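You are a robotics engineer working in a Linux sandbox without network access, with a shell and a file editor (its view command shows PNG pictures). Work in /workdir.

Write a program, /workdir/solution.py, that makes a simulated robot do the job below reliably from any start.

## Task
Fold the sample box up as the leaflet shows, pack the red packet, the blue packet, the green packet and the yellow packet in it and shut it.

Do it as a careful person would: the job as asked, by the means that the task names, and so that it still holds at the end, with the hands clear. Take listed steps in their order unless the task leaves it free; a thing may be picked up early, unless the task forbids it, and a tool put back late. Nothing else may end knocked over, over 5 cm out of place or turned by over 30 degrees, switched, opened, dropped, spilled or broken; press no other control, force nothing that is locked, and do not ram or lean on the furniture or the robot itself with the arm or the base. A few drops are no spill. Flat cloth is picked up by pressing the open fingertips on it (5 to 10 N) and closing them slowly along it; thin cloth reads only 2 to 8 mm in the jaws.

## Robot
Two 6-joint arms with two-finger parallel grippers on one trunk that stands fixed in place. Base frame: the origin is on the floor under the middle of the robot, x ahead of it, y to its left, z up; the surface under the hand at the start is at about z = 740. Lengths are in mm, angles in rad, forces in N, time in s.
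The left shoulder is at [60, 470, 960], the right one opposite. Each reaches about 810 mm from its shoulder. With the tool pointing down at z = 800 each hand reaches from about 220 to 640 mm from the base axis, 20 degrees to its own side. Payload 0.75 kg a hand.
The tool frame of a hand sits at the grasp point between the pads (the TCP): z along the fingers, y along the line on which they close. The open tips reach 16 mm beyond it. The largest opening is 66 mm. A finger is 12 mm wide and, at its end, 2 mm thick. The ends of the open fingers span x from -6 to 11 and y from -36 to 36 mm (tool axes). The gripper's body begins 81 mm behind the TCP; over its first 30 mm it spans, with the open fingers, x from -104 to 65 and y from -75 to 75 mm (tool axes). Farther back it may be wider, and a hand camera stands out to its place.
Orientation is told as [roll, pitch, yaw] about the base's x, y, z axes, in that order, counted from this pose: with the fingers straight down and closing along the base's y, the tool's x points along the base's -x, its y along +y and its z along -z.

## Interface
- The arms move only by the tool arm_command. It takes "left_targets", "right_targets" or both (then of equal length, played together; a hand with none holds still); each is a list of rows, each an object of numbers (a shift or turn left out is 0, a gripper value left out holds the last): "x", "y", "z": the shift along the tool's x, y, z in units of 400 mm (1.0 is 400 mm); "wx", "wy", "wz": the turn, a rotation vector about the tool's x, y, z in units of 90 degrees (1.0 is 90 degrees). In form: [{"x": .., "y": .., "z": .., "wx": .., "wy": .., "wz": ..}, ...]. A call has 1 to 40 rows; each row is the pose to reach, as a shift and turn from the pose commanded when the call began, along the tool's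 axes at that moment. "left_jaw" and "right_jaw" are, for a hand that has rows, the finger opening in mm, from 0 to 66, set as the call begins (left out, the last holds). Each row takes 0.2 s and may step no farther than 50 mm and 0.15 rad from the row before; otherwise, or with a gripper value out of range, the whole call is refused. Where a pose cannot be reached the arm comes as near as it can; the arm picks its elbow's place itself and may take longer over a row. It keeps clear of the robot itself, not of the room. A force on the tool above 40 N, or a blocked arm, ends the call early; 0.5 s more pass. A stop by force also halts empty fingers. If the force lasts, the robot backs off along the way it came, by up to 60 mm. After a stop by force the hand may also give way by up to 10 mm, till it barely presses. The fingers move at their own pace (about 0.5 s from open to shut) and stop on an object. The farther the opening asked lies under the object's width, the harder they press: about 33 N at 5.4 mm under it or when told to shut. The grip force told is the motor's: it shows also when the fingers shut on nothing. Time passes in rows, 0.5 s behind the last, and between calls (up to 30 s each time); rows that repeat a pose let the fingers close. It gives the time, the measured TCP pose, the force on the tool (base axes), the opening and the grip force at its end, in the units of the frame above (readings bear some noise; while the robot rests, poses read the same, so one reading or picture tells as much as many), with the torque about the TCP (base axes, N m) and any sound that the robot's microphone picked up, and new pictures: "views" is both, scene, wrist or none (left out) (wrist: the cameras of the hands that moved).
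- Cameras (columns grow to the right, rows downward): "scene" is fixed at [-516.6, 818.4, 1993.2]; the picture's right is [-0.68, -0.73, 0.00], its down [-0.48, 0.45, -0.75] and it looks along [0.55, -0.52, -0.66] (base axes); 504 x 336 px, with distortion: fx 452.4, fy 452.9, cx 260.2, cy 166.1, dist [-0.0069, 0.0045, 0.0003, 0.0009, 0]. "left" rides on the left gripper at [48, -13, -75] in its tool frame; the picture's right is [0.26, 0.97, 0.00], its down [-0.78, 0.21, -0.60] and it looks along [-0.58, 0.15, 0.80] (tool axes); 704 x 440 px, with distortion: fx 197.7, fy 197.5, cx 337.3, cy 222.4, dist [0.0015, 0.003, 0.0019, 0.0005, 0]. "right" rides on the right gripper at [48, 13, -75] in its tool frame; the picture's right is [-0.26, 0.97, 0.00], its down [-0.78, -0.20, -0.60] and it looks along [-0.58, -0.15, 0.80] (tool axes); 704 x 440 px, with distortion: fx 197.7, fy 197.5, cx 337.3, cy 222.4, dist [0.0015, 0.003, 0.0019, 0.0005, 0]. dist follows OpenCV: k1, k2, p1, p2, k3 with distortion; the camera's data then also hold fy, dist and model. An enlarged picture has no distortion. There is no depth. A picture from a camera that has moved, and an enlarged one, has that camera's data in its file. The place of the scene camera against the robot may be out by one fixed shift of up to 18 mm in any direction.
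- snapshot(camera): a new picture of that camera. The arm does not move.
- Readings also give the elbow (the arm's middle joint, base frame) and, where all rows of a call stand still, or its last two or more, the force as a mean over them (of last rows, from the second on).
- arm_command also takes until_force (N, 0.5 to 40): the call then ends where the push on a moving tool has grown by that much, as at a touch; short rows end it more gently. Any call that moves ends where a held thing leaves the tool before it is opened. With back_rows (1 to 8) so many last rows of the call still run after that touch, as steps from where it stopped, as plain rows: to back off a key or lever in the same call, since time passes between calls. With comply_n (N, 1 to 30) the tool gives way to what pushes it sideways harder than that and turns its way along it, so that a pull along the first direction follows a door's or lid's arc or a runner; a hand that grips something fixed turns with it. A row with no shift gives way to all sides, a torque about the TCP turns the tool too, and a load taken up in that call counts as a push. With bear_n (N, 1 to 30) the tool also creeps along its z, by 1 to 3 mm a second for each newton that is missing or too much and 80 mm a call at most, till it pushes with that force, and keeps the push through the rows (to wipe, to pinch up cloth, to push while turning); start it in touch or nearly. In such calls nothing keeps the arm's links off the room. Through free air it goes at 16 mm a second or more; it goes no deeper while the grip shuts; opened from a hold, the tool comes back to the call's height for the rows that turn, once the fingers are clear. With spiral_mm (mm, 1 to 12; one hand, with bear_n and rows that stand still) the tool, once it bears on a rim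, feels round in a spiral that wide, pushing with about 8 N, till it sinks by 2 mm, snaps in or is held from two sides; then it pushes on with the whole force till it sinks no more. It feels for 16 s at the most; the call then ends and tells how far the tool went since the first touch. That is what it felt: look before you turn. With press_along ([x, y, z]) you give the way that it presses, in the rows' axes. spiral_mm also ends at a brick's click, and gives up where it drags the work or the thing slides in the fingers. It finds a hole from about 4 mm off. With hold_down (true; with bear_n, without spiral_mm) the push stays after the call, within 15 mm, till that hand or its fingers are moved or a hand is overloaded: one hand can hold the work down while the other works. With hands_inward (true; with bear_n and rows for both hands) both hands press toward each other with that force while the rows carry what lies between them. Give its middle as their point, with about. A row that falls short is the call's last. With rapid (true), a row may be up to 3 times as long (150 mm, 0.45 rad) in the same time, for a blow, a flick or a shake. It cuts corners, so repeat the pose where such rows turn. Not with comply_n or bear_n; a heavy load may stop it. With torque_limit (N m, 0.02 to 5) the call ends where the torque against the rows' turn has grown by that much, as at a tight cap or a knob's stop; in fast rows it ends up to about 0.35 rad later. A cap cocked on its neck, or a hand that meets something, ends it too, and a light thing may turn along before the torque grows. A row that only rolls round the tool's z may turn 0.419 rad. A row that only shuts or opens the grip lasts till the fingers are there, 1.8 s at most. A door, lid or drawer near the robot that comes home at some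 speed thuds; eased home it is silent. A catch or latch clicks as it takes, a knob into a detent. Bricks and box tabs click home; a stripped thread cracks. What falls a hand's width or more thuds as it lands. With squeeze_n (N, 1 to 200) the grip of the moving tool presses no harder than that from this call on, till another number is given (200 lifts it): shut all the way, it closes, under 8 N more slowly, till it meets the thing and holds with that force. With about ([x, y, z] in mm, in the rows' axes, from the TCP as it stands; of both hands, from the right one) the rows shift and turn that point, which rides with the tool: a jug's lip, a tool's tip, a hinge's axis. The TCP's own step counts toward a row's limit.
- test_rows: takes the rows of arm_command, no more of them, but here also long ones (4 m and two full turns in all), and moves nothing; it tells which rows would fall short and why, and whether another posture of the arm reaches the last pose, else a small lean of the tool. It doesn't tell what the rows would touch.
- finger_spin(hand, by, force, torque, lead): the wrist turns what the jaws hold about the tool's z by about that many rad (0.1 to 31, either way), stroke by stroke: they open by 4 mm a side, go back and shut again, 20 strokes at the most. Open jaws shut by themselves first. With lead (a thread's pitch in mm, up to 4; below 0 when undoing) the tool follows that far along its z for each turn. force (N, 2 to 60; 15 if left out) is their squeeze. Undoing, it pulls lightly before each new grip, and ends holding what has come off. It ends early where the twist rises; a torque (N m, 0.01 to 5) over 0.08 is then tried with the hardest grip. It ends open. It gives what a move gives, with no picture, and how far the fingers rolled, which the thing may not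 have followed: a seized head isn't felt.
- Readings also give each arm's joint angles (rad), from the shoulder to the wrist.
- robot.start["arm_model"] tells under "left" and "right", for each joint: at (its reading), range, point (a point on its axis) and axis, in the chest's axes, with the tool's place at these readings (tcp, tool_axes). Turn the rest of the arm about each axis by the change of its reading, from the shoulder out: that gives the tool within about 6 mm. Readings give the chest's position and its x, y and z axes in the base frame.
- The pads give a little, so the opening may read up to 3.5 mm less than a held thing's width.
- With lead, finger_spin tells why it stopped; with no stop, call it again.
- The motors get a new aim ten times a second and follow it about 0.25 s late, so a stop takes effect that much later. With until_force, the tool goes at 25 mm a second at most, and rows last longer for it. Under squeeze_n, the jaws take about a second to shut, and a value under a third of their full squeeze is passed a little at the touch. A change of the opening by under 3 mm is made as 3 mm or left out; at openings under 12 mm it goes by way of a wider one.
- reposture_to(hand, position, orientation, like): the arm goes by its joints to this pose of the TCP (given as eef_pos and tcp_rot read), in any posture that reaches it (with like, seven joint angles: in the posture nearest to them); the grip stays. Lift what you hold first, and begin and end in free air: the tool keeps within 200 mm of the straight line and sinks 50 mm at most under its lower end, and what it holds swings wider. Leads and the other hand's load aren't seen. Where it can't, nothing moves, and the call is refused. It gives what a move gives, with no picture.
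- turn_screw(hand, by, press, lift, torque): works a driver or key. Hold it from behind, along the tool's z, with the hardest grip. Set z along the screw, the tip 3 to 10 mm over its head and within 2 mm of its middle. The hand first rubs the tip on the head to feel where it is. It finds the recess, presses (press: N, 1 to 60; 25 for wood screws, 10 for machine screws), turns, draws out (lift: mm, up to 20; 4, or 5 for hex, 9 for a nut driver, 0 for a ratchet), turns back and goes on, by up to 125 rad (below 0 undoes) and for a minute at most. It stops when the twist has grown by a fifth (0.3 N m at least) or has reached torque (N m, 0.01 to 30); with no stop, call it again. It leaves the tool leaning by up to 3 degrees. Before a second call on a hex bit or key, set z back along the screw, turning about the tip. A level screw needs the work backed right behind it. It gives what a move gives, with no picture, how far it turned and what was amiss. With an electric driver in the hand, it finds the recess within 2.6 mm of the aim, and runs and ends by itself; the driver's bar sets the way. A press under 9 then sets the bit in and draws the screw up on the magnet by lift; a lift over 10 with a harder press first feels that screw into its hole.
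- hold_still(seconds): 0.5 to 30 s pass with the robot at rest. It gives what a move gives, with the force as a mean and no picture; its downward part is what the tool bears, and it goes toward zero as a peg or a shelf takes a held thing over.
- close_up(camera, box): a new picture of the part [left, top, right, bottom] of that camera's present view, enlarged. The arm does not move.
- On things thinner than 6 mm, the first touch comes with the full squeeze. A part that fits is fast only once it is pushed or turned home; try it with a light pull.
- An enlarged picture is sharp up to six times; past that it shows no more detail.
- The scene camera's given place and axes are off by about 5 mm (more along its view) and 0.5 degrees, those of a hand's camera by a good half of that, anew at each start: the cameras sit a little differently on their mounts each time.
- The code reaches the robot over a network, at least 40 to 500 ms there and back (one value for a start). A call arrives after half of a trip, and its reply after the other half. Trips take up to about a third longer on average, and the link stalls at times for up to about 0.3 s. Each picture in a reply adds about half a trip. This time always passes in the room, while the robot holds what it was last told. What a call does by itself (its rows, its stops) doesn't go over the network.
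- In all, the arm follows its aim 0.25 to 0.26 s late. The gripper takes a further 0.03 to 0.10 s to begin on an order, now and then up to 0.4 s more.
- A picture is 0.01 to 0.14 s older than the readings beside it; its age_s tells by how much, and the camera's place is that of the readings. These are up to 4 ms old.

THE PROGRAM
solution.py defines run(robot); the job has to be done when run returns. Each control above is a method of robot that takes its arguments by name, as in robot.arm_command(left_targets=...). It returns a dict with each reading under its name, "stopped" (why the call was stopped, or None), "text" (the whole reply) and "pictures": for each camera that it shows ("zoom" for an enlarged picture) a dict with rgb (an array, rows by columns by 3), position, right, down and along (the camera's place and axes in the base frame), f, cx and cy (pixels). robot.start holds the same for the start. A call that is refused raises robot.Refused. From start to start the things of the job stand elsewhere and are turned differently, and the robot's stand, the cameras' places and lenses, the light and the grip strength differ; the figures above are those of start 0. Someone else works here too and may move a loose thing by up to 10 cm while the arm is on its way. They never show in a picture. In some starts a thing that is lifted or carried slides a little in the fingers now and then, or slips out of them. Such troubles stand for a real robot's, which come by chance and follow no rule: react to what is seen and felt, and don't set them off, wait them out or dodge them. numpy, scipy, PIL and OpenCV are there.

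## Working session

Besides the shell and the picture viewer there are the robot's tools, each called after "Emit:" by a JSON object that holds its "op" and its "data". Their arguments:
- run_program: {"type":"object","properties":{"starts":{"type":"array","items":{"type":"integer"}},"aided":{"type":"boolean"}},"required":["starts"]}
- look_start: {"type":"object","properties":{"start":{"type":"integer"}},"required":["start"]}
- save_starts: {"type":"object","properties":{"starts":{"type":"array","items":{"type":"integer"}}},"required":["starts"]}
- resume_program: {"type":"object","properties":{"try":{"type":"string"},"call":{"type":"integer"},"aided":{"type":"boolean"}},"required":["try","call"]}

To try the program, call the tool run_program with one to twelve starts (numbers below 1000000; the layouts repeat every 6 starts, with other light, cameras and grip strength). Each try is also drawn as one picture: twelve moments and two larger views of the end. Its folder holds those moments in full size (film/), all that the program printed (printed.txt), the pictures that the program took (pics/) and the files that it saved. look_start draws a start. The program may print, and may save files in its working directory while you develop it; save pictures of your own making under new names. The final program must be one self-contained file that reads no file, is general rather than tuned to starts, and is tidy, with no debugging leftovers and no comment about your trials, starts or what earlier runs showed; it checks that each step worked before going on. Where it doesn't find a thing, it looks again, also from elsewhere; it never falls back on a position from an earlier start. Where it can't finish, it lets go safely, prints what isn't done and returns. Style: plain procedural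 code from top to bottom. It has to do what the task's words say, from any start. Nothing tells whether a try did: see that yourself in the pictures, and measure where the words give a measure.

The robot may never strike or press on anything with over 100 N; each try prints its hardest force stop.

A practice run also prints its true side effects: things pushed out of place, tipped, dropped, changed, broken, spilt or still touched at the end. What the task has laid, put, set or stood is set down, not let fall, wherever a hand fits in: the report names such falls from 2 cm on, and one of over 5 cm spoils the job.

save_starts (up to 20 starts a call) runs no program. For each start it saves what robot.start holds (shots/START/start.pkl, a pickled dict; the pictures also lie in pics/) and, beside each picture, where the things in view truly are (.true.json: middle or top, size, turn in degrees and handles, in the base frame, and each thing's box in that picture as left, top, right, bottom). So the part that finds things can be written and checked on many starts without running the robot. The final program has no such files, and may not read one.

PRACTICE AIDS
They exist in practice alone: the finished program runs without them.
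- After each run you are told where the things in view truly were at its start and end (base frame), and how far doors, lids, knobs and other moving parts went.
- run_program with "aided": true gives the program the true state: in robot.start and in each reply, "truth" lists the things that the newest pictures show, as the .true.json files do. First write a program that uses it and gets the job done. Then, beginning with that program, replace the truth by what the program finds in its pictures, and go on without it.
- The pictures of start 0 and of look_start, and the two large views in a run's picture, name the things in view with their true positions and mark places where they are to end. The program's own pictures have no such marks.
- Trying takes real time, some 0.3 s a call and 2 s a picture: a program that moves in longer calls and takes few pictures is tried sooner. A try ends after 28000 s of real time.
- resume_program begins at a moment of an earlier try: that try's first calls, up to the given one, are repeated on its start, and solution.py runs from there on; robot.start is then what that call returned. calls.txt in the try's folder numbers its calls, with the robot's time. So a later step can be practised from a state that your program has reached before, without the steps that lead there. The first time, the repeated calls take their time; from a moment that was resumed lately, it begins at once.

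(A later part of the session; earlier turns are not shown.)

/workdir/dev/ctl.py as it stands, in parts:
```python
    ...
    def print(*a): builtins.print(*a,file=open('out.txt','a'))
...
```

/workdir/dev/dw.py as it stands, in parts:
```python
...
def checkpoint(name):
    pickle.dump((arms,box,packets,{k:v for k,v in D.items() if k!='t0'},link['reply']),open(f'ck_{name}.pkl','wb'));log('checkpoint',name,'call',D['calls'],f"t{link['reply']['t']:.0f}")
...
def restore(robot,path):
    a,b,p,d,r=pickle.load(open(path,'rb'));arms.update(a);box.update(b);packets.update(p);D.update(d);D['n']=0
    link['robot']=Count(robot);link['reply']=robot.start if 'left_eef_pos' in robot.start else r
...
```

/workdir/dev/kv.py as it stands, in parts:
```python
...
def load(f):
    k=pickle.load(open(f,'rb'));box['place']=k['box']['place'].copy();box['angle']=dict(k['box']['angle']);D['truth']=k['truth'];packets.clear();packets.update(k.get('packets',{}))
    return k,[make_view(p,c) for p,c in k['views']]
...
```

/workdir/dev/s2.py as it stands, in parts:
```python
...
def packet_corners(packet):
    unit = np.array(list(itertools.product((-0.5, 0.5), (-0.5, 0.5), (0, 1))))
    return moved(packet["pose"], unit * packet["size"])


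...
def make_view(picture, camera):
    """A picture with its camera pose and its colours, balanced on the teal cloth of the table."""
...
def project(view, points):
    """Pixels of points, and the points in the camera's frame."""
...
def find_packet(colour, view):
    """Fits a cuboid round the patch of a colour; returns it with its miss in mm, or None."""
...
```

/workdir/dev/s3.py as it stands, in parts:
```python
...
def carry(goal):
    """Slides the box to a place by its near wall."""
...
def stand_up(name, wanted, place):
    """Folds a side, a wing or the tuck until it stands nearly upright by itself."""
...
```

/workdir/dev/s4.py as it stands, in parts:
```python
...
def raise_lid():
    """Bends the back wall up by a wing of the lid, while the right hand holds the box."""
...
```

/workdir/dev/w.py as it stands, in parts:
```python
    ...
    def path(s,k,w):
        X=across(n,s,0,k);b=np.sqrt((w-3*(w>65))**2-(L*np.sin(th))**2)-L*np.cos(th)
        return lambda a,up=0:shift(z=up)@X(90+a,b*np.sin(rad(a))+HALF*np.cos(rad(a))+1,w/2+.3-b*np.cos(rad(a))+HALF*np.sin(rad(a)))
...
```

```bash
cd /workdir && cat dev/s4.py && cat dev/dw.py && cat dev/o.sh dev/ed.py dev/kv.py dev/mont.py
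```

```text
# ---------------------------------------------------------------- pushing panels with a finger

def slant(along, over, flip):
    """Tool axes that lean along the box and over it, with the fingers closing along it."""
    pointing, closing = between(DOWN, np.array([0, 1, 0]), along), between(np.array([0, 1, 0]), -DOWN, along)
    return rz(box["place"][2]) @ ry(-rad(over)) @ tool((0, 0, 0), pointing, flip * closing)[:3, :3]


def touch(name, angles, axes, spot, face=-1, jaw=0, side=0):
    """The pose that lays one finger (side 0: both, shut) on a spot of a panel, and the way that it pushes."""
    frame, depth = panel_frames(angles)[name], np.arange(0, 56, 2.5)
    inward, end = -face * frame[:3, 2], np.array([3.3, side * jaw / 2, 1])
    finger = np.array([(x, y, 1 - d) for d in depth for x in (-2.5 - 0.2 * d, 9 + 0.1 * d)
                       for y in ((side * jaw / 2, side * (jaw / 2 + 2 + 0.36 * d)) if side else (-2 - 0.36 * d, 2 + 0.36 * d))])
    offsets = (finger - end) @ axes.T
    meets = on_panel(name, offsets @ frame[:3, :2] + spot) | (finger[:, 2] == 1)
    return pose(axes, moved(frame, (*spot, face * HALF)) - inward * (offsets[meets] @ inward).max() - axes @ end), inward


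def hold_floor(h, spots, clear_of):
    """Pins the floor of the box to the table, clear of the poses that the other hand will take."""
    around = np.vstack([obstacles()] + [hand_points(p, 6) for p in clear_of])

    def stance(spot, along, over, flip):
        return touch("floor", {}, slant(MIRROR[h] * along, over, flip), spot, face=1)[0]

    style = choose(lambda spot, along, over, flip: spots.index(spot) / 5 + (abs(along - 20) + abs(over)) / 60 + risk(
        h, [stance(spot, along, over, flip)], 0, around), spots, (10, 20, 28, 35), (-10, 0, 10, 20), (1, -1))
    set_down(h, stance(*style), 0)
    press(h, 22 * DOWN)
    state("  hold", h)  #dev


def fold_ears(h, wall):
    """Sweeps the two ears at the front or the back inwards, while the other hand holds the box."""
    other, y, top = HANDS[h == "left"], 1 if wall == "back" else -1, 138

    def sweep(name, axes, angles):
        side, spot = PANELS[name][0], (118.5 if "far" in name else -118.5, 122.5 * y)
        yields = box["angle"][side] + np.interp(angles, (0, 20, 90, 135), (0, 4, 0, -4))
        return [list(x) for x in zip(*[touch(name, {name: a, side: b}, axes, spot) for a, b in zip(angles, yields)])]

    def plan(name):
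        around = obstacles([name])
        return slant(*choose(lambda along, over, flip: (abs(abs(along) - 35) + abs(over)) / 20 + risk(
            h, sweep(name, slant(along, over, flip), np.linspace(-16, top, 5))[0], 0, around),
            range(-25 * y, -50 * y, -5 * y), (-8, 0, 8, 16), (1, -1)))

    for _ in range(3):
        axes = {n: plan(n) for n in (f"near {wall} ear", f"far {wall} ear") if box["angle"].get(n, 0) < 45}
        if not axes:
            return
        hold_floor(other, [(0, -20 * y), (0, -50 * y)], [p for n in axes for p in sweep(n, axes[n], (0, 60, top))[0]])
        for name in axes:
            path, inward = sweep(name, axes[name], [-16, *range(0, top, 10), top])
            travel(h, shift(z=55) @ path[0], jaw=0)
            go(h, path[0], step=12, free=True)
            state("  at", h)  #dev
            go(h, path[1:], push=1.5 * np.array(inward[1:]), step=8)
            wait(8)
            state("  pushed", h)  #dev
            go(h, sweep(name, axes[name], np.linspace(top, 0.42 * top, 6))[0], push=np.zeros(3))
            lift_off(h)
            box["angle"][name] = 0.6 * top
        lift_off(other, 80)
        look(*axes)
    raise RuntimeError(f"the {wall} ears would not stay in")


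# ---------------------------------------------------------------- the front wall

FRONT = ["front", "top", "inner"]
LATCHED = {"front": 90, "top": 80, "inner": 100}
ROLL_X = -40


def fork(angle, over, flip, short=0):
    """The lower of two open fingers under the edge of the raised front."""
    knee = min(angle, 7)
    axes = slant(np.clip(105 - angle - 2 * knee, 15, 36), over, flip)
    return touch("inner", {"front": angle, "top": knee, "inner": knee}, axes, (-55, -173 - short), jaw=32, side=-flip)


def straddle(angles, axes, flip, reach, jaw=None):
    """The leading fingertip on the inner wall and the other one on the front wall."""
    frames, spot = panel_frames(angles), (ROLL_X, -138 - reach)
    if jaw is None:
        depth = moved(inv(frames["front"]) @ frames["inner"], (*spot, -HALF))[2] + HALF
        jaw = min(66, abs(depth / (frames["front"][:3, 2] @ axes[:, 1])))
    return touch("inner", angles, axes, spot, jaw=jaw, side=flip)


def curl(front, rolled, over, flip, jaw=None):
    angles = {"front": front, "top": min(0.6 * rolled, 90), "inner": max(0.4 * rolled, rolled - 90)}
    return straddle(angles, slant(np.clip(180 - front - rolled / 2, 0, 45), over, flip), flip, 33, jaw)


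def lift_front(grip, over, flip):
    """The left hand tilts the box by its wall, so that the right can get a finger under the front and raise it."""
    def entry(short):
        p = fork(0, over, flip, short)[0]
        return shift(z=TABLE + 3 - moved(p, (3.3, -18 * flip, 1))[2]) @ p

    travel("right", shift(z=25) @ entry(28), jaw=32)
    go("right", entry(28), step=10, free=True)
    point, axis, _, _ = crease("far side")
    go("left", turn(axis, -9.5, point) @ aim("left"), push=-DOWN, step=8)
    state("  tilted")  #dev
    go("right", entry(0), step=8)
    go("right", *fork(5, over, flip), step=8)
    go("left", grip(box["angle"]["near side"]), step=8)
    go("left", grip(91), push=18 * DOWN, step=8, rest=1)
    state("  lowered")  #dev
    path, inward = zip(*[fork(a, over, flip) for a in range(10, 91, 5)])
    go("right", list(path), push=3.5 * np.array(inward))
    wait(4)
    state("  lifted", "right")  #dev
    go("right", list(path[-2:8:-1]), push=np.zeros(3))
    go("right", aim("right") @ shift(z=-40), step=15, free=True)


def roll_over(over, flip):
    """Curls the inner wall over the ears and down into the box, with one finger holding the front wall up."""
    start, outside = box["angle"]["front"] - 8, shift(*(box_frame()[:3, 1] * -40))
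    first = curl(start, 0, over, flip, 14)[0]
    travel("right", outside @ first, jaw=14)
    go("right", first, free=True)
    go("right", [curl(a, 0, over, flip, 14)[0] for a in np.linspace(start + 8, 80, 5)])
    go("right", curl(86, 0, over, flip, 60)[0], jaw=60, rest=1)
    path, inward = zip(*[curl(90, a, over, flip, 60) for a in range(10, 111, 10)])
    closing = [straddle({"front": 90, "top": 80, "inner": 40 + 2 * k}, slant(40 - k, over, flip), flip, 34 + 0.3 * k)[0]
               for k in range(0, 21, 5)]
    for begin in (0, 4, 4, 4):
        go("right", list(path[begin:]), push=4.5 * np.array(inward[begin:]), rest=1)
        state("  over", "right")  #dev
        go("right", closing, push=2 * DOWN, jaw=0, rate=0.13, rest=1, squeeze_n=10)
        state("  squeezed", "right")  #dev
        if width("right") < 41:
            return
        # An ear that is caught under the inner wall springs free when the wall is let up.
        go("right", [closing[0], *path[:3:-2], curl(76, 40, over, flip, 60)[0]], push=np.zeros(3), jaw=60, rest=2)
        state("  backed", "right")  #dev
    raise RuntimeError("the front wall would not roll over the ears")


def latch(over, flip):
    """Squeezes the inner wall against the front wall, rocking the hand, until the tabs click into their slots."""
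    def pinch(along, jaw):
        return pose(slant(along, over, flip), in_box(ROLL_X, jaw / 2 - 83, 12)) @ shift(-3.3)

    for _ in range(8):
        jaw = width("right")
        if jaw > 11:
            go("right", pinch(0, jaw + 4), push=np.zeros(3), jaw=jaw + 4, rest=1)
            go("right", [pinch(3 * k, max(9, jaw + 3 - 3 * k)) for k in range(1, 5)], jaw=0, rest=1, squeeze_n=200)
        else:  # gripped at a tilt and then levelled, the fingers draw the inner wall down
            go("right", [pinch(0, 16), pinch(16, 16)], jaw=22, rest=1)
            set_jaw("right", 0, squeeze_n=200)
        state("  rolled", "right")  #dev
        go("right", [pinch(5, width("right")), pinch(-5 if jaw < 20 else 0, max(9, width("right") - 3))], rest=2)
        state("  level", "right")  #dev
        if link["clicks"] >= 2:
            break
    go("right", pinch(0, width("right")), push=np.zeros(3))
    set_jaw("right", width("right") + 22)
    lift_off("right", 80)


def roll_front():
    """Raises the front wall and rolls it over the ears, while the left hand holds the box by its near wall."""
    around = obstacles(["near side"] + FRONT)

    def poses(over, flip):
        return [fork(90, over, flip)[0], curl(90, 90, over, flip)[0], curl(90, 180, over, flip)[0]]

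    style = choose(lambda *s: s[0] / 10 + risk("right", [fork(5, *s)[0], fork(45, *s)[0]] + poses(*s), 32, around),
                   (0, 5, 10), (1, -1))
    around = np.vstack([around] + [hand_points(p, 32) for p in poses(*style)])
    angle = box["angle"]["near side"]
    wall = choose(lambda along, lean, flip: (abs(along) + abs(lean)) / 50 + risk(
        "left", [across("near side", along, lean, flip)(a, 22) for a in (angle, 91)], 3, around),
        (-10, 10, 30, 50), (0, -10, -20, -30), (1, -1))
    at = across("near side", *wall)
    take_wall("left", at(angle, 22), 28)
    if box["angle"].get("front", 0) < 35:
        lift_front(lambda a: at(a, 22), *style)
        box["angle"].update({"front": 50, "near side": 91})
        look("front", hands=["right"])
    else:
        go("left", at(91, 22), push=18 * DOWN, step=8, rest=1)
    if box["angle"]["front"] < 35:
        raise RuntimeError("the front wall would not rise")
    link["clicks"] = 0
    roll_over(*style)
    latch(*style)
    box["angle"].update(LATCHED, **{"near side": 89, "far side": 89, "near front ear": 90, "far front ear": 90})
    park("right")
    go("left", at(89, 22), push=np.zeros(3))
    leave_wall("left")
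    look("front")
    if box["angle"]["front"] < 80:
        box["angle"].update(top=45, inner=45)
        raise RuntimeError("the tabs of the front wall did not catch")


# ---------------------------------------------------------------- the lid

def raise_lid():
    """Bends the back wall up by a wing of the lid, while the right hand holds the box."""
    around, (point, axis, _, _) = obstacles(with_children("back")), crease("back")

    def grip(name, along, lean, flip):
        return across(name, along, lean, flip)(box["angle"][name] + 4, 20)

    def cost(name, along, lean, flip, top):
        p = grip(name, along, lean, flip)
        half, full = turn(axis, top / 2 - start, point) @ p, turn(axis, top - start, point) @ p
        return (85 - top) / 15 + abs(lean) / 100 + max(
            risk("left", [p, p @ shift(z=-45)], 36, obstacles([name])), risk("left", [half, full], 3, around),
            risk("left", [half @ shift(z=-45)], 36, around))

    start = box["angle"].get("back", 0)
    *style, top = choose(cost, ("near wing", "far wing"), (198, 222), (-40, -30, 30, 40), (1, -1), (85, 75, 65))
    held = grip(*style)

    def swing(a, b, count):
        return [turn(axis, x - start, point) @ held for x in np.linspace(a, b, count + 1)[1:]]

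    hold_floor("right", [(40, -20), (0, -20), (60, -35), (-40, -30)], swing(start, top, 2))
    take_wall("left", held)
    go("left", swing(start, top, 11), step=14)
    wait(8)
    state("  raised")  #dev
    go("left", swing(top, 0.52 * top, 5), step=14)
    leave_wall("left")
    box["angle"]["back"] = 0.45 * top
    park("left")
    lift_off("right", 80)
    look("back")
    if box["angle"]["back"] < 28:
        raise RuntimeError("the lid would not stay up")
"""development wrapper: the final-style code plus logging against the truth"""
import glob,os,pickle,builtins,time,traceback
import numpy as np
np.set_printoptions(precision=1,suppress=True,linewidth=220)
for _f in sorted(glob.glob('/workdir/dev/s[0-9].py')):
    exec(compile(open(_f).read(),_f,'exec'),globals())
D={'truth':{},'calls':0,'shown':{},'n':0,'t0':time.time()}
TN={'near side':'left side','far side':'right side','near front ear':'left front ear','far front ear':'right front ear','near back ear':'left back ear','far back ear':'right back ear','front':'front wall','top':'wall top','inner':'inner wall','back':'back wall','lid':'lid','tuck':'lid flap','near wing':'left lid wing','far wing':'right lid wing'}
SN={n:(''.join(w[0] for w in n.split()) if ' ' in n else n) for n in TN}
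def log(*a): builtins.print(*a,file=open('out.txt','a')) if 'runs' in os.getcwd() else builtins.print(*a)
def note(r):
    for t in r.get('truth',[]) or []: D['truth'][t['name']]=dict(t,call=D['calls'])
    return r
class Count:
    def __init__(s,r): s.r=r;s.start=note(r.start);s.Refused=r.Refused
    def __getattr__(s,k):
        def f(**kw):
            D['calls']+=1;return note(getattr(s.r,k)(**kw))
        return f
def tang(): return {k:D['truth']['sample box '+v]['now'] for k,v in TN.items() if 'sample box '+v in D['truth']}
def tplace():
    b=D['truth']['sample box'];return np.array([*b['centre'][:2],rad(b['yaw'])])
def see(): box['place']=tplace()+D.get('off',0);box['angle'].update(tang())
def _f(v,n=0): return ','.join(f'{x:.{n}f}' for x in v)
def _box():
    if 'sample box' not in D['truth']: return ''
    b=D['truth']['sample box'];now=tang();ch={k:v for k,v in now.items() if abs(v-D['shown'].get(k,0))>0.7};D['shown'].update(ch)
    return ' '.join(f'{SN[k]}={v:.0f}' for k,v in ch.items())+' box '+_f([*b['centre'][:2],b['yaw']])+(f" z{b['centre'][2]:.0f} tilt{b['tilt']}" if b['tilt'] or b['centre'][2]>742 else '')
def state(tag,*hs):
    L=link['reply'];B=box_frame()[:3,:3].T
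    log(tag,_box(),*[f"{g[0]}: e {_f(B@diff(tip(g),aim(g))[:3])} F {_f(B@L[g+'_force'])} w{L[g+'_width']:.0f}/{L[g+'_grip_force']:.0f}" for g in hs or HANDS],f"t{L['t']:.0f}",*[l for l in L['text'].split('\n') if 'heard' in l])
def compare(tag,*more):
    if 'off' in D and 'sample box' in D['truth']: return compare2(tag,*more)
    if 'sample box' in D['truth'] and tag=='look': D['off']=box['place']-tplace();log('offset',D['off']*[1,1,57.3])
    compare2(tag,*more)
def compare2(tag,*more):
    if 'sample box' not in D['truth']: return log(tag,_f(box['place']*[1,1,57.3]),*[np.round(m,2) for m in more],' '.join(f'{SN[k]}={v:.0f}' for k,v in box['angle'].items() if abs(v)>2),f"c{D['calls']}")
    e={k:box['angle'].get(k,0)-v for k,v in tang().items()}
    log(tag,'err',_f((box['place']-tplace()-D.get('off',0))*[1,1,57.3],1),' '.join(f'{SN[k]}{v:+.0f}' for k,v in e.items() if abs(v)>1.5),'|',*[np.round(m,2) for m in more],'|',_box(),f"c{D['calls']} t{link['reply']['t']:.0f} r{time.time()-D['t0']:.0f} cpu{time.process_time():.0f}")
def keep(views,tag):
    pickle.dump(dict(views=[(v['picture'],v['camera']) for v in views],tag=tag,box={'place':box['place'].copy(),'angle':dict(box['angle'])},truth=D['truth'],packets=packets,hands={h:(tip(h),width(h)) for h in HANDS}),open(f"k{D['calls']:04d}.pkl",'wb'))
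def checkpoint(name):
    pickle.dump((arms,box,packets,{k:v for k,v in D.items() if k!='t0'},link['reply']),open(f'ck_{name}.pkl','wb'));log('checkpoint',name,'call',D['calls'],f"t{link['reply']['t']:.0f}")
def begin(robot):
    link['robot']=Count(robot);link['reply']=robot.start;start_arms()
def restore(robot,path):
    a,b,p,d,r=pickle.load(open(path,'rb'));arms.update(a);box.update(b);packets.update(p);D.update(d);D['n']=0
    link['robot']=Count(robot);link['reply']=robot.start if 'left_eef_pos' in robot.start else r
def shot(name,at=(0,0,20),half=170,cam='scene'):
    from PIL import Image
    v=D.get('scene') if cam=='scene' else None
    if v is None:
        v=take_view(cam);v={'picture':{k:x for k,x in v['picture'].items() if k!='rgb'},'camera':v['camera'],'shape':v['tone'].shape}
        if cam=='scene': D['scene']=v
    (u,w),Y=project(v,in_box(*at));s=half*v['picture']['f']/Y[2];H,W=v['shape']
    z=call('close_up',camera=cam,box=[int(b) for b in(max(0,u-1.5*s),max(0,w-s),min(W,u+1.5*s),min(H,w+s))])['pictures']['zoom']
    D['n']+=1;im=z['rgb'].astype(float);im=np.clip(im*110/np.median(im),0,255).astype(np.uint8)
    cv2.putText(im,str(name),(5,20),0,0.6,(255,255,0),2);Image.fromarray(im).save(f"v{D['n']:03d}.png")
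def guarded(f):
    def run(robot):
        try: f(robot)
        except Exception: log(traceback.format_exc()[-900:])
    return run
# usage: o.sh [width] [run-prefix] [grep]
if [ -n "$2" ]; then ds=$(ls -d /workdir/runs/$2*); else ds=$(ls -d /workdir/runs/* | tail -1); fi
for d in $ds; do echo "== $(basename $d)"; grep -E -- "${3:-.}" $d/out.txt | cut -c1-${1:-170}; done
"""python3 dev/ed.py file  < 'old\n=====\nnew' blocks separated by a line '#####'"""
import sys,re
def rep(path,old,new):
    s=open(path).read();assert s.count(old)==1,(s.count(old),old[:80]);open(path,'w').write(s.replace(old,new))
def setdef(path,code):
    """replaces top-level functions by name"""
    s=open(path).read()
    for block in re.split(r'\n\n\n(?=def )',code.strip('\n')):
        name=re.match(r'def (\w+)',block).group(1)
        m=re.search(rf'^def {name}\(.*?(?=^\S|\Z)',s,re.S|re.M)
        m=re.search(rf'^def {name}\(.*?\n(?=\n\n\S|\n# ---|\Z)',s,re.S|re.M)
        assert m,name
        s=s[:m.start()]+block+'\n'+s[m.end():]
    open(path,'w').write(s)
import sys;sys.path.insert(0,'/workdir/dev')
from dw import *
from PIL import Image
def load(f):
    k=pickle.load(open(f,'rb'));box['place']=k['box']['place'].copy();box['angle']=dict(k['box']['angle']);D['truth']=k['truth'];packets.clear();packets.update(k.get('packets',{}))
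    return k,[make_view(p,c) for p,c in k['views']]
def draw(v,tone=False):
    im=v['picture']['rgb'].astype(float);im=np.clip(im*110/np.median(im),0,255).astype(np.uint8)
    if tone: im=(im*0.4+np.where(v['tone'][...,None]>0,(150,90,0),np.where(v['tone'][...,None]<0,(0,60,150),(0,0,0)))).astype(np.uint8)
    for u,w in silhouette(v,panel_frames())[2]: im[int(round(w)),int(round(u))]=(255,255,0)
    return im
if __name__=='__main__':
    rows=[]
    for f in sys.argv[1:]:
        k,vs=load(f)
        if k['tag'] and k['tag'][0]!='cal' or not k['tag']: refit(vs,k['tag'])
        print(f,k['tag'],box['place'],{n:round(a) for n,a in box['angle'].items() if abs(a)>2},mismatch(vs))
        rows.append(np.hstack([draw(v,i)[:300,120:560] for v in vs for i in(0,1)][:4]))
    Image.fromarray(np.vstack(rows)).save('/workdir/dev/m.png');print('ok')
import sys,glob,numpy as np
from PIL import Image
d=sys.argv[1] if '/' in sys.argv[1] else sorted(glob.glob(f'/workdir/runs/{sys.argv[1]}*'))[-1]
cols=int(sys.argv[2]) if len(sys.argv)>2 else 3;w=int(sys.argv[3]) if len(sys.argv)>3 else 450
fs=sorted(glob.glob(d+'/v*.png'))
if len(sys.argv)>4: fs=[fs[i] for i in eval(sys.argv[4]) if i<len(fs)]
ims=[np.array(Image.open(f).convert('RGB').resize((w,w*2//3),Image.LANCZOS)) for f in fs]
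while len(ims)%cols: ims.append(ims[0]*0)
Image.fromarray(np.vstack([np.hstack(ims[i:i+cols]) for i in range(0,len(ims),cols)])).save('/workdir/dev/m.png');print(d,len(fs))
```

```bash
cd /workdir && sed -n 150,248p dev/w.py
```

```text
        X=across(n,s,0,k);b=np.sqrt((w-3*(w>65))**2-(L*np.sin(th))**2)-L*np.cos(th)
        return lambda a,up=0:shift(z=up)@X(90+a,b*np.sin(rad(a))+HALF*np.cos(rad(a))+1,w/2+.3-b*np.cos(rad(a))+HALF*np.sin(rad(a)))
    a0=np.degrees(np.arcsin(L*np.sin(th)/63))*0-2.4
    h,s,k,top=choose('straddle',lambda h,s,k,top:risk(h,[path(s,k,66)(a) for a in(0,top/2,top)],60,pts)+(54-top)/12,hands,places,(1,-1),(54,48,42))
    Q=path(s,k,66);travel(h,Q(a0,30),**{h+'_jaw':66});go(**{h:Q(a0,8)},step=15,free=True)
    go(**{h:Q(a0)},step=3);press(h,12*DOWN)
    jaw(h,44,rows=1,squeeze_n=5);Q=path(s,k,S['last'][h+'_width']);st(h,' squeeze')
    go(**{h:Q(1)},push={h:F*DOWN},rate=.04);st(h,' 1')
    go(**{h:Q(4)},rate=.03,squeeze_n=N);st(h,' 4')
    go(**{h:[Q(a) for a in np.linspace(8,top,11)]},rate=0.08);st(h,f' {top}')
    if S['last'][h+'_grip_force']>3: wait(6)
    go(**{h:[Q(a) for a in np.linspace(top,top-15,4)]},push={h:12*DOWN});jaw(h,66,rows=1)
    go(**{h:Q(top-15,40)},push={h:0*DOWN},step=12);st(h,' away')
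def fold(n,want=135,hold=9,hands=HANDS):
    L,places=FLAP[n[:4]];th=S['ang'][n];here=S['pose'];pts=obstacles(but=kids(n));ends={}
    def cost(h,s,lean,k,d):
        al=th+d;flat=d<40
        if al<55 or(flat and th<34): return np.inf
        t,b,w=grab_geometry(L,th,al);X=across(n,s,lean,k);c=risk(h,[X(al,t,b),shift(z=20)@X(al,t+45,b)],66,pts)
        if c==np.inf: return c
        Q=carried(h,n,X(al,22) if flat else X(al,t,b),here);a=start=al if flat else th
        while a<want:
            r=risk(h,[Q(min(a+8,want)-start)],3 if flat else w,pts)
            if r>4: break
            a=min(a+8,want);c=max(c,r)
        ends[h,s,lean,k,d]=a;return c+(want-a)/6+abs(lean)/40+d/30
    h,s,lean,k,d=o=choose('fold',cost,hands,places[::2],(0,-12,12),(1,-1),(0,10,20,27,34,44,50));end=ends[o];al=th+d;flat=d<40
    t,b,w=grab_geometry(L,th,al);w=abs(w);X=across(n,s,lean,k);Q=lambda dt=0,db=0:X(al,t+dt,b+db);c,u,o,up=crease(n,s)
    if flat:
        travel(h,shift(z=20)@Q(45),**{h+'_jaw':min(66,w+28)});go(**{h:Q(38)},step=15,free=True);go(**{h:Q()},step=8)
    else:
        travel(h,shift(z=20)@Q(45,6),**{h+'_jaw':min(66,w+30)});go(**{h:Q(25,7)},step=15,free=True)
        go(**{h:Q(3,6)},step=8);jaw(h,w+14,rows=1);go(**{h:Q()},step=5)
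    st(h,' around');jaw(h,0 if flat else max(0,w-12),rows=1,squeeze_n=20 if flat else 12);st(h,' grip')
    P=aimed(h);start=th
    if flat:
        P=tip_pose(h);e=P[:3,1]*np.sign(P[:3,1]@o);S['pose']=here=here+[*(o[:2]*(e@(P[:3,3]-c))/(e@o)),0];start=al
    Q=carried(h,n,P,here);R=lambda x:Q(x-start)
    go(**{h:[R(x) for x in np.linspace(start,end,int(abs(end-start)/5)+2)[1:]]},push={h:2*DOWN});wait(hold if end>120 else 4);st(h,f' held {end:.0f}')
    back=max(end*0.62+2,start if not flat else 60);back=next(x for x in np.arange(back,end+5,3) if strain(h,R(x))<np.inf);bend(h,R,end,back)
    jaw(h,min(66,S['last'][h+'_width']+26),rows=1)
    go(**{h:shift(z=10)@R(back)@shift(z=-45)},push={h:0*DOWN},step=12);st(h,' away');return h
def flap(n):
    for i in range(7):
        th=S['ang'].get(n,0)
        if th>78: return
        if th<15: straddle(n)
        else: fold(n)
        note(S['robot'].snapshot(camera='scene'));see()
def raise_lid(h='left',o='right'):
    here=S['pose'];pts=obstacles(but=kids('back'))
    def grip(n,s,lean,k): return across(n,s,lean,k)(S['ang'][n]+4,20)
    def cost(n,s,lean,k,top):
        P=grip(n,s,lean,k);Q=carried(h,'back',P,here)
        return max(risk(h,[P,P@shift(z=-45)],36,obstacles(but=[n])),risk(h,[Q(top/2),Q(top)],3,pts),risk(h,[Q(top*.5)@shift(z=-45)],36,pts))+(85-top)/15+abs(lean)/100
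    *O,top=choose('raise',cost,('wing-','wing+'),(198,222),(-40,-30,30,40),(1,-1),(85,75,65,55));P=grip(*O);Q=carried(h,'back',P,here)
    hold(o,[(40,-20),(0,-20),(60,-35),(-40,-30)],[(Q(a),3) for a in(top/2,top)])
    travel(h,P@shift(z=-50),**{h+'_jaw':36});go(**{h:P},step=12,free=True);jaw(h,0,rows=1,squeeze_n=20);st(h,' grip')
    go(**{h:[Q(a) for a in np.linspace(0,top,12)[1:]]},step=14);st('both',' raised');wait(8);st('both',' held')
    rest=top*.52;go(**{h:[Q(a) for a in np.linspace(top,rest,6)[1:]]},step=14);st('both',' back')
    jaw(h,36,rows=1);go(**{h:Q(rest)@shift(z=-50)},step=15,free=True);st(h,' away');travel(h,park(h));let_go(o);st(o,' let go')
COL=('red','blue','green','yellow')
def packet(c):
    t=S['truth'][c+' packet'];return T(rz(rad(t['yaw'])),[*t['centre'][:2],TABLE])
def move_packet(c,goal,hands=('right',)):
    A=packet(c);pts=obstacles()
    def grip(lean,k): return tool((0,0,12),(np.sin(rad(lean)),0,-np.cos(rad(lean))),(0,k,0))@shift(-3.3,0,0)
    def at_goal(j): return goal@T(rz(np.pi*j),[0,0,0])
    def cost(h,lean,k,j):
        G=grip(lean,k);return risk(h,[shift(z=z)@M@G for M in(A,at_goal(j)) for z in(0,65)],60,pts)+abs(lean)/20+diff(A,at_goal(j))[5]**2/4
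    h,lean,k,j=choose(c,cost,hands,(0,-10,10,-20,20,-28,28),(1,-1),(0,1));G=grip(lean,k);G=shift(x=np.sin(rad(lean))*8)@G;B=at_goal(j)
    travel(h,shift(z=45)@A@G,**{h+'_jaw':66});p=keep(h);print(' now',S['truth'][c+' packet']['centre'],A[:3,3]);A=packet(c)
    go(**{h:shift(z=45)@A@G},free=True);go(**{h:A@G},step=12,free=True,hold=1);st(h,' around')
    jaw(h,30,rows=1,squeeze_n=7);st(h,' grip');z=tip_pose(h)[2,3]-(A@G)[2,3]
    go(**{h:[shift(z=68)@A@G,shift(z=68)@B@G]},step=20,free=True,hold=1);st(h,' over')
    go(**{h:shift(z=8+z)@B@G},step=12,free=True);settle(h);go(**{h:shift(z=z-1)@B@G},step=4,hold=1);st(h,' down')
    jaw(h,S['last'][h+'_width']+7,rows=1);go(**{h:shift(z=65)@B@G},step=15,free=True);st(h,' up');print(inv(boxframe(S['pose']))@packet(c)[:,3])
def pack():
    for c,(x,y) in zip(COL,((43,33),(-43,33),(43,-24),(-43,-24))):
        note(S['robot'].snapshot(camera='scene'));see();move_packet(c,shift(z=HALF)@boxframe(S['pose'])@shift(x,y))

def keep(cam):
    """development: a picture stored with the true state"""
    p=note(S['robot'].snapshot(camera=cam))['pictures'][cam];S['kept']=S.get('kept',0)+1
    pickle.dump(dict(cam=cam,p=p,C=cam_pose(cam,joints(cam)) if cam in HANDS else None,truth=S['truth'],t=S['last']['t'],hands={h:(tip_pose(h),S['last'][h+'_width']) for h in HANDS}),open(f"k{S['calls']:04d}.pkl",'wb'));return p
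def shut(h='left',o='right',x=-10):
    pts=obstacles(but=kids('back'));b0=S['ang']['back']
    def lid(a,ty,tx,k): return touch('lid',dict(back=min(a,90),lid=max(a-90,0)),slant(ty,tx,k),x,np.interp(a,[50,110],[262,245]))
    O=choose('lid',lambda *O:risk(h,[lid(a,*O)[0] for a in(b0-12,65,90,135,180)],0,pts)+abs(O[0]+45)/20+abs(O[1])/20,(-35,-45,-52),(0,10,20),(1,-1))
    def horn(tx,k,w=16): return T(slant(45,tx,k),at(x,-71.5,49.5))@shift(-3.3,-k*w/2,-1)
    tx,k=choose('horn',lambda tx,k:risk(o,[horn(tx,k)],16,[])+abs(tx)/10,(0,5,10),(1,-1));H=horn(tx,k)
    travel(o,shift(z=10)@H@shift(z=-30),**{o+'_jaw':28});go(**{o:shift(z=2)@H},step=8,free=True);jaw(o,16,rows=1);go(**{o:H});press(o,25*DOWN+5*boxframe(S['pose'])[:3,1]);st(o,' horn')
    travel(h,lid(b0-12,*O)[0],high=950,**{h+'_jaw':0})
    for A in(np.linspace(b0,90,8),(100,110,120),(125,130),(135,140),(145,150),(155,160),(164,168,172)):
        go(**{h:[lid(a,*O)[0] for a in A]},push={h:[lid(a,*O)[1]*np.interp(a,[90,100,155,165],[1.8,3,3,7]) for a in A]},step=14,hold=1);st('both',f' {A[-1]}')
        if A[-1] in(120,140,160,172): shot(A[-1],(0,0,50),150)
    go(**{o:H},push={o:0*DOWN});go(**{o:H@shift(z=-40)},step=10,free=True);st('both',' horn out')
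    go(**{h:[lid(a,*O)[0] for a in(176,180)]},push={h:[8*DOWN,15*DOWN]},hold=3);st(h,' home');wait(10)
    go(**{h:aimed(h)},push={h:0*DOWN});go(**{h:shift(z=70)@aimed(h)},step=8,free=True);st(h,' off');travel(h,park(h));travel(o,park(o));wait(10);st(h,' end');shot('end',(0,0,50),150)
```

```bash
cd /workdir && cat > solution.py <<'EOF'
import sys; sys.path.insert(0,'/workdir/dev')
from dw import *
def P(x,y,a): return np.array([x,y,rad(a)])
@guarded
def run(robot):
    t=robot.start['t']
    cands={p:pickle.load(open(p,'rb'))[4]['t'] for p in ('/workdir/runs/061_start7/ck_front.pkl','/workdir/runs/062_start11/ck_front.pkl')}
    restore(robot,min(cands,key=lambda p:abs(cands[p]-t)))
    C=P(472,0,15)
    carry(C)
    for n in ('far wing','near wing','tuck'): stand_up(n,147,C)
    checkpoint('wings')
    carry(P(420,20,0));checkpoint('D');raise_lid();checkpoint('raised')
    carry(P(410,-25,15));checkpoint('E')
EOF
tail -3 runs/061_start7/out.txt runs/062_start11/out.txt
```

```text
tail: option used in invalid context -- 3
```

Emit:
{"op": "resume_program", "data": {"try": "061_start7", "call": 262, "aided": true}}

```text
start 7: the program ran to its end; ended at 1325 s after 186 calls; force stops 0; side effects: none; picture: runs/063_start7/film.png
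truly, at the start (base frame, mm): sample box middle [414.0, 0.0, 741.0], turned 2.0 degrees; red packet middle [400.0, -215.0, 753.0], turned 3.0 degrees; sample box inside top [413.0, 2.0, 743.0], turned 2.0 degrees; blue packet middle [336.0, -303.0, 753.0], turned 5.0 degrees; green packet middle [517.0, -230.0, 753.0], turned -2.0 degrees; yellow packet middle [477.0, -335.0, 753.0], turned 14.0 degrees; sample box left side middle [287.0, -4.0, 741.0], turned to 0.0 degrees (shut 90.0, open 0.0); sample box left back ear middle [283.0, 102.0, 741.0], turned to 0.0 degrees (shut 90.0, open 0.0); sample box left front ear middle [291.0, -111.0, 741.0], turned to -0.0 degrees (shut 90.0, open 0.0); sample box back wall middle [410.0, 107.0, 741.0], turned to -0.0 degrees (shut 90.0, open 0.0); sample box front wall middle [417.0, -106.0, 741.0], turned to -0.0 degrees (shut 90.0, open 0.0); sample box wall top middle [418.0, -135.0, 741.0], turned to -0.0 degrees (shut 90.0, open 0.0); sample box inner wall middle [419.0, -162.0, 741.0], turned to -0.0 degrees (shut 90.0, open 0.0); sample box left lid wing middle [290.0, 208.0, 741.0], turned to 0.0 degrees (shut 90.0, open 0.0); sample box lid middle [406.0, 209.0, 741.0], turned to 0.0 degrees (shut 90.0, open 0.0); sample box right side middle [540.0, 5.0, 741.0], turned to 0.0 degrees (shut 90.0, open 0.0)
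truly, at the end (base frame, mm): sample box middle [407.0, -25.0, 741.0], turned 15.0 degrees; red packet middle [400.0, -215.0, 753.0], turned 3.0 degrees; sample box inside top [407.0, -23.0, 743.0], turned 15.0 degrees; green packet middle [517.0, -230.0, 753.0], turned -2.0 degrees; yellow packet middle [477.0, -335.0, 753.0], turned 14.0 degrees; sample box lid flap middle [344.0, 216.0, 864.0], turned to 78.5 degrees (shut 90.0, open 0.0); sample box lid middle [359.0, 159.0, 806.0], turned to -0.2 degrees (shut 90.0, open 0.0); sample box left lid wing middle [266.0, 128.0, 824.0], turned to 87.2 degrees (shut 90.0, open 0.0); sample box right lid wing middle [456.0, 178.0, 824.0], turned to 85.9 degrees (shut 90.0, open 0.0); sample box wall top middle [427.0, -101.0, 792.0], turned to 80.3 degrees (shut 90.0, open 0.0); sample box front wall middle [428.0, -104.0, 767.0], turned to 89.5 degrees (shut 90.0, open 0.0); sample box inner wall middle [426.0, -97.0, 768.0], turned to 98.8 degrees (shut 90.0, open 0.0); sample box right side middle [506.0, 1.0, 767.0], turned to 88.6 degrees (shut 90.0, open 0.0); sample box left side middle [309.0, -51.0, 767.0], turned to 89.0 degrees (shut 90.0, open 0.0); sample box back wall middle [381.0, 75.0, 754.0], turned to 30.7 degrees (shut 90.0, open 0.0); sample box right back ear middle [458.0, 73.0, 767.0], turned to 82.8 degrees (shut 90.0, open 0.0)
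truly, parts that move: sample box left side turns from 90 (shut) to 0 (open) degrees: 0 at the start, 0 to 91.3 on the way, 89 at the end; sample box left back ear turns from 90 (shut) to 0 (open) degrees: 0 at the start, 0 to 88.2 on the way, 83.6 at the end; sample box left front ear turns from 90 (shut) to 0 (open) degrees: -0 at the start, -0 to 90.1 on the way, 89.6 at the end; sample box back wall turns from 90 (shut) to 0 (open) degrees: -0 at the start, -1.2 to 71.6 on the way, 30.7 at the end; sample box front wall turns from 90 (shut) to 0 (open) degrees: -0 at the start, -2.8 to 90.6 on the way, 89.5 at the end; sample box wall top turns from 90 (shut) to 0 (open) degrees: -0 at the start, -0.1 to 98.2 on the way, 80.3 at the end; sample box inner wall turns from 90 (shut) to 0 (open) degrees: -0 at the start, -0 to 109.8 on the way, 98.8 at the end; sample box left lid wing turns from 90 (shut) to 0 (open) degrees: 0 at the start, 0 to 146.4 on the way, 87.2 at the end
```

View /workdir/start0/pics/000_scene.png

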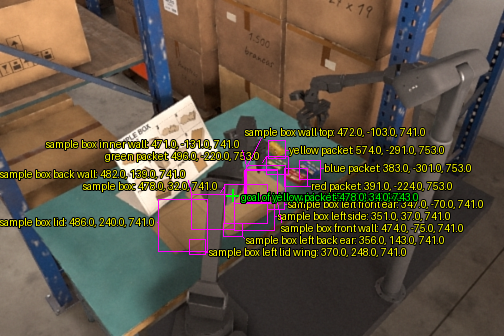

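```bash
cd /workdir && sh dev/o.sh 190 063
```

```text
== 063_start7
  choose carry ('right', 0, 0, -1) 0.1
  wall ns=90 box 418,37,-1 z744 tilt2 r: e 2,-1,-2 F -3,-5,2 w2/30 t787
look err 0.6,-0.5,-0.3 nbe-5 front-3 | 0.04 |  box 470,-1,15 c274 t809 r160 cpu1
  choose prise_up ('left', 222, 1, 54) 0.1
  squeeze  box 470,-1,15 l: e -0,-0,-3 F 1,2,12 w63/3 t824
  N10.5 fw=6 box 470,0,15 l: e -0,1,-3 F 8,-5,17 w62/12 t828
  top fw=19 box 470,0,15 l: e -5,2,-11 F 2,-5,21 w42/0 t831
look err 0.8,-0.5,-0.1 nbe-5 front-2 | 0.03 |  box 466,1,15 c288 t842 r189 cpu1
far wing -1 -> 19
  choose overbend ('left', 246, 12, 1, 44) 5.7
  around  box 466,1,15 l: e -0,-1,-2 F 9,-4,-4 w26/0 t855
  grip fw=24 box 466,1,15 l: e -1,-1,0 F 4,-1,0 w11/12 t857
STOP stopped in row 20 (left hand): the held thing left the tool; the commanded pose is now the measured one []
  held 115 fw=54 box 468,1,15 l: e 1,-3,7 F -7,5,19 w0/0 t870
look err 0.7,-0.0,-0.3 nbe-5 front-2 | 0.05 |  box 468,1,15 c304 t881 r220 cpu1
far wing 19 -> 56
  choose overbend ('left', 246, 0, 1, 20) 0.9
  around  box 468,1,15 l: e 0,-2,1 F 1,-0,1 w39/0 t891
  grip fw=70 box 466,1,14 l: e -7,-2,1 F -6,4,10 w3/29 t893
  held 147 fw=145 box 471,-3,14 l: e -0,-2,-1 F 1,-2,3 w2/17 t909
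look err 0.6,0.0,-0.3 nbe-5 front-2 | 0.02 | fw=86 box 468,-2,14 c317 t920 r258 cpu2
far wing 56 -> 87
  choose prise_up ('left', 198, 1, 54) 0.0
  squeeze  box 467,-2,14 l: e 2,2,-3 F 2,-1,11 w62/6 t946
  N10.5 nw=7 box 467,-2,14 l: e 1,2,-4 F -3,3,22 w61/8 t949
  top nw=78 box 467,-2,14 l: e 2,2,-8 F -3,4,23 w46/5 t952
STOP stopped in row 4 (left hand): the held thing left the tool; the commanded pose is now the measured one []
look err 1.2,-0.6,-0.3 nbe-5 front-2 | 0.07 | nw=41 box 472,-4,13 c336 t980 r307 cpu2
near wing 0 -> 42
  choose overbend ('left', 246, 0, -1, 34) 1.3
  around  box 472,-4,13 l: e -2,1,-1 F -1,4,2 w42/0 t990
  grip nw=42 box 473,-4,13 l: e 0,0,-1 F -1,2,6 w9/18 t993
  held 147 nw=146 box 466,-7,15 l: e 5,-5,3 F -2,2,6 w2/19 t1010
look err 0.4,-0.2,-0.2 nbe-5 front-2 | 0.0 | nw=87 box 467,-7,15 c349 t1022 r342 cpu2
near wing 42 -> 87
  choose prise_up ('left', 0, 1, 42) 2.4
  squeeze  box 466,-6,15 l: e -3,-1,-3 F 1,-2,11 w62/4 t1041
  N10.5 tuck=7 box 466,-6,15 l: e -3,-1,-3 F -2,3,24 w61/8 t1045
  top tuck=61 box 466,-6,15 l: e -3,-1,-6 F -3,4,22 w49/5 t1048
STOP stopped in row 3 (left hand): the held thing left the tool; the commanded pose is now the measured one []
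look err 1.1,-0.4,0.5 nbe-5 front-2 | 0.03 | tuck=29 box 468,-13,14 c366 t1072 r380 cpu3
tuck -0 -> 28
  choose overbend ('left', 0, 0, 1, 44) 7.7
  around  box 468,-13,14 l: e 1,1,1 F -2,3,2 w33/0 t1086
  grip  box 469,-15,14 l: e 2,-0,1 F -2,4,4 w13/12 t1088
  held 92 tuck=103 box 466,-8,14 l: e 1,-3,2 F -3,4,3 w10/10 t1097
STOP stopped in row 8 (left hand): the held thing left the tool; the commanded pose is now the measured one []
look err 0.4,-0.4,0.1 nbe-5 front-2 | 0.06 | tuck=58 box 465,-4,14 c382 t1115 r415 cpu3
tuck 28 -> 57
  choose overbend ('left', 60, 0, 1, 20) 2.4
  around  box 465,-4,14 l: e -0,1,-0 F -4,2,2 w39/0 t1127
  grip tuck=76 box 463,-1,14 l: e -0,-7,3 F -3,1,4 w2/18 t1130
  held 133 tuck=132 box 468,-1,14 l: e 0,-2,0 F -3,4,4 w2/19 t1145
look err 0.4,-0.2,0.1 nbe-5 front-2 tuck+4 | 0.0 | tuck=78 box 468,-1,14 c395 t1159 r452 cpu3
tuck 57 -> 83
  choose overbend ('left', 60, 0, 1, 10) 2.0
  around  box 468,-1,14 l: e -1,-1,-1 F -1,-1,1 w36/0 t1172
  grip tuck=93 box 466,5,14 l: e 1,0,-3 F 1,-2,4 w2/19 t1174
  held 133 tuck=132 box 473,1,15 l: e 1,-0,-1 F -2,4,2 w2/19 t1190
look err 1.3,-0.2,0.1 nbe-5 front-2 tuck+6 | 0.0 | tuck=79 box 472,1,15 c408 t1203 r492 cpu4
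tuck 83 -> 85
checkpoint wings call 408 t1203
  choose carry ('right', 0, 0, 1) 0.0
  wall  box 472,1,15 z743 tilt1 r: e -0,0,-2 F 2,2,5 w2/18 t1213
look err 0.8,-0.9,-0.1 nbe-5 front-2 tuck+6 | 0.0 |  box 421,19,0 c418 t1226 r507 cpu4
checkpoint D call 418 t1226
  choose raise_lid ('near wing', 198, -40, 1, 75) 1.1
  choose hold_floor ((40, -20), 10, 0, 1) 1.7
  hold  box 421,19,0 r: e -2,-0,-2 F 2,1,25 w0/4 t1239
  wall nw=91 box 421,19,0 l: e 0,1,-2 F -2,1,1 w2/18 t1255
  raised ns=89 nbe=88 fbe=88 back=72 lid=4 nw=92 box 421,19,0 l: e 0,0,-1 F -5,8,-1 w2/18 r: e -2,-0,-2 F 2,2,24 w0/4 t1269
look err 0.8,-0.2,-0.2 nbe-6 fbe-2 front-2 tuck+6 | 0.02 | nbe=84 fbe=83 back=31 lid=-0 nw=87 box 420,18,0 c438 t1300 r576 cpu5
checkpoint raised call 438 t1300
  choose carry ('right', 0, 0, 1) 0.0
  wall  box 419,18,0 r: e 0,-1,-1 F 1,0,4 w2/30 t1310
look err 1.1,-1.1,-0.4 nbe-6 fbe-2 front-2 tuck+6 | 0.03 |  box 407,-25,15 c448 t1323 r593 cpu5
checkpoint E call 448 t1323
```

View /workdir/runs/063_start7/film.png

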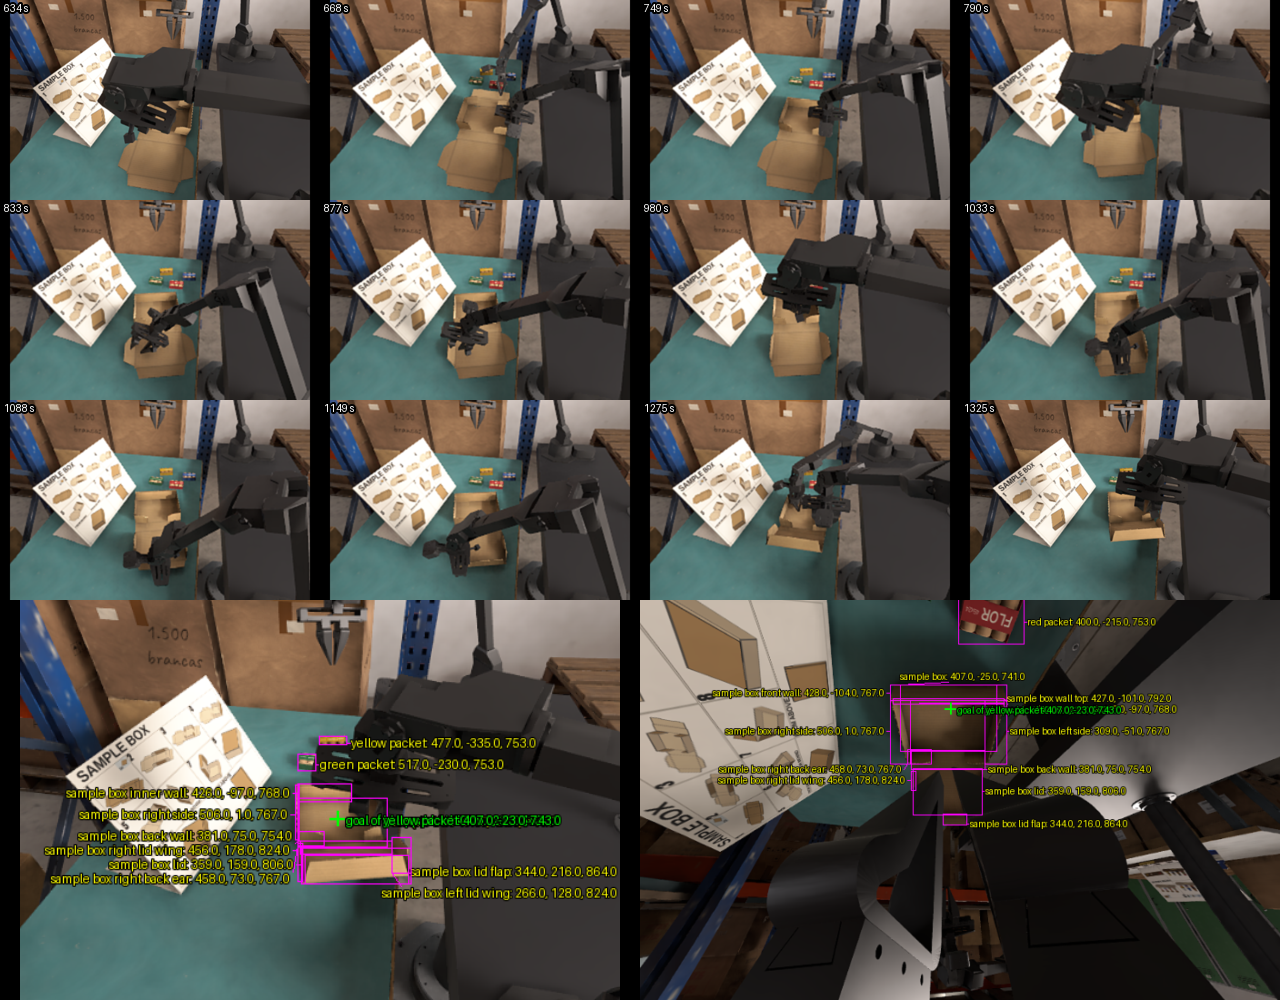

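```bash
cd /workdir; ls runs/051*/k*.pkl runs/050*/k*.pkl 2>/dev/null; cat > /tmp/hv.py <<'EOF'
import sys;sys.path.insert(0,'/workdir/dev')
from dw import *
from PIL import Image
ims=[]
for f in sorted(glob.glob('/workdir/runs/051*/k*.pkl')):
    k=pickle.load(open(f,'rb'))
    if k['cam']=='scene': continue
    v=make_view(k['p'],k['C']);im=k['p']['rgb'].astype(float);im=np.clip(im*110/np.median(im),0,255).astype(np.uint8)
    for c in COLOURS:
        t0=time.time();p=find_packet(c,v)
        if p and c+' packet' in k['truth']:
            t=k['truth'][c+' packet'];print(f[-9:],c,p['pose'][:2,3]-t['centre'][:2],round((np.degrees(np.arctan2(p['pose'][1,0],p['pose'][0,0]))-t['yaw']+90)%180-90,1),p['size'],round(p['miss'],1),round(time.time()-t0,2))
            for u,w in project(v,packet_corners(p))[0]: cv2.circle(im,(int(u),int(w)),2,(255,255,0),-1)
    ims.append(im)
ims=ims[:4]
Image.fromarray(np.vstack([np.hstack(ims[:2]),np.hstack(ims[2:4])])).save('/workdir/dev/m.png');print('ok')
EOF
python3 /tmp/hv.py
```

```text
runs/051_start2/k0399.pkl
runs/051_start2/k0414.pkl
runs/051_start2/k0428.pkl
runs/051_start2/k0443.pkl
k0399.pkl red [-0.2  0.1] -0.8 [76 47 26] 0.9 0.03
k0399.pkl blue [-1.2 -1.1] -2.4 [76 47 26] 2.5 0.04
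k0399.pkl green [ 2.9 -3.4] -4.5 [76 47 26] 4.3 0.04
k0399.pkl yellow [ 7.6 -1.4] -14.2 [76 47 26] 6.6 0.04
k0414.pkl blue [-2.3 -1. ] -1.1 [76 47 26] 1.1 0.04
k0414.pkl yellow [-64.8   5.5] -28.0 [76 47 26] 19.3 0.04
k0428.pkl green [-5.1 11. ] -26.4 [76 47 26] 16.6 0.04
k0443.pkl yellow [ 0.7 -0.3] -1.1 [76 47 26] 2.1 0.04
ok
```

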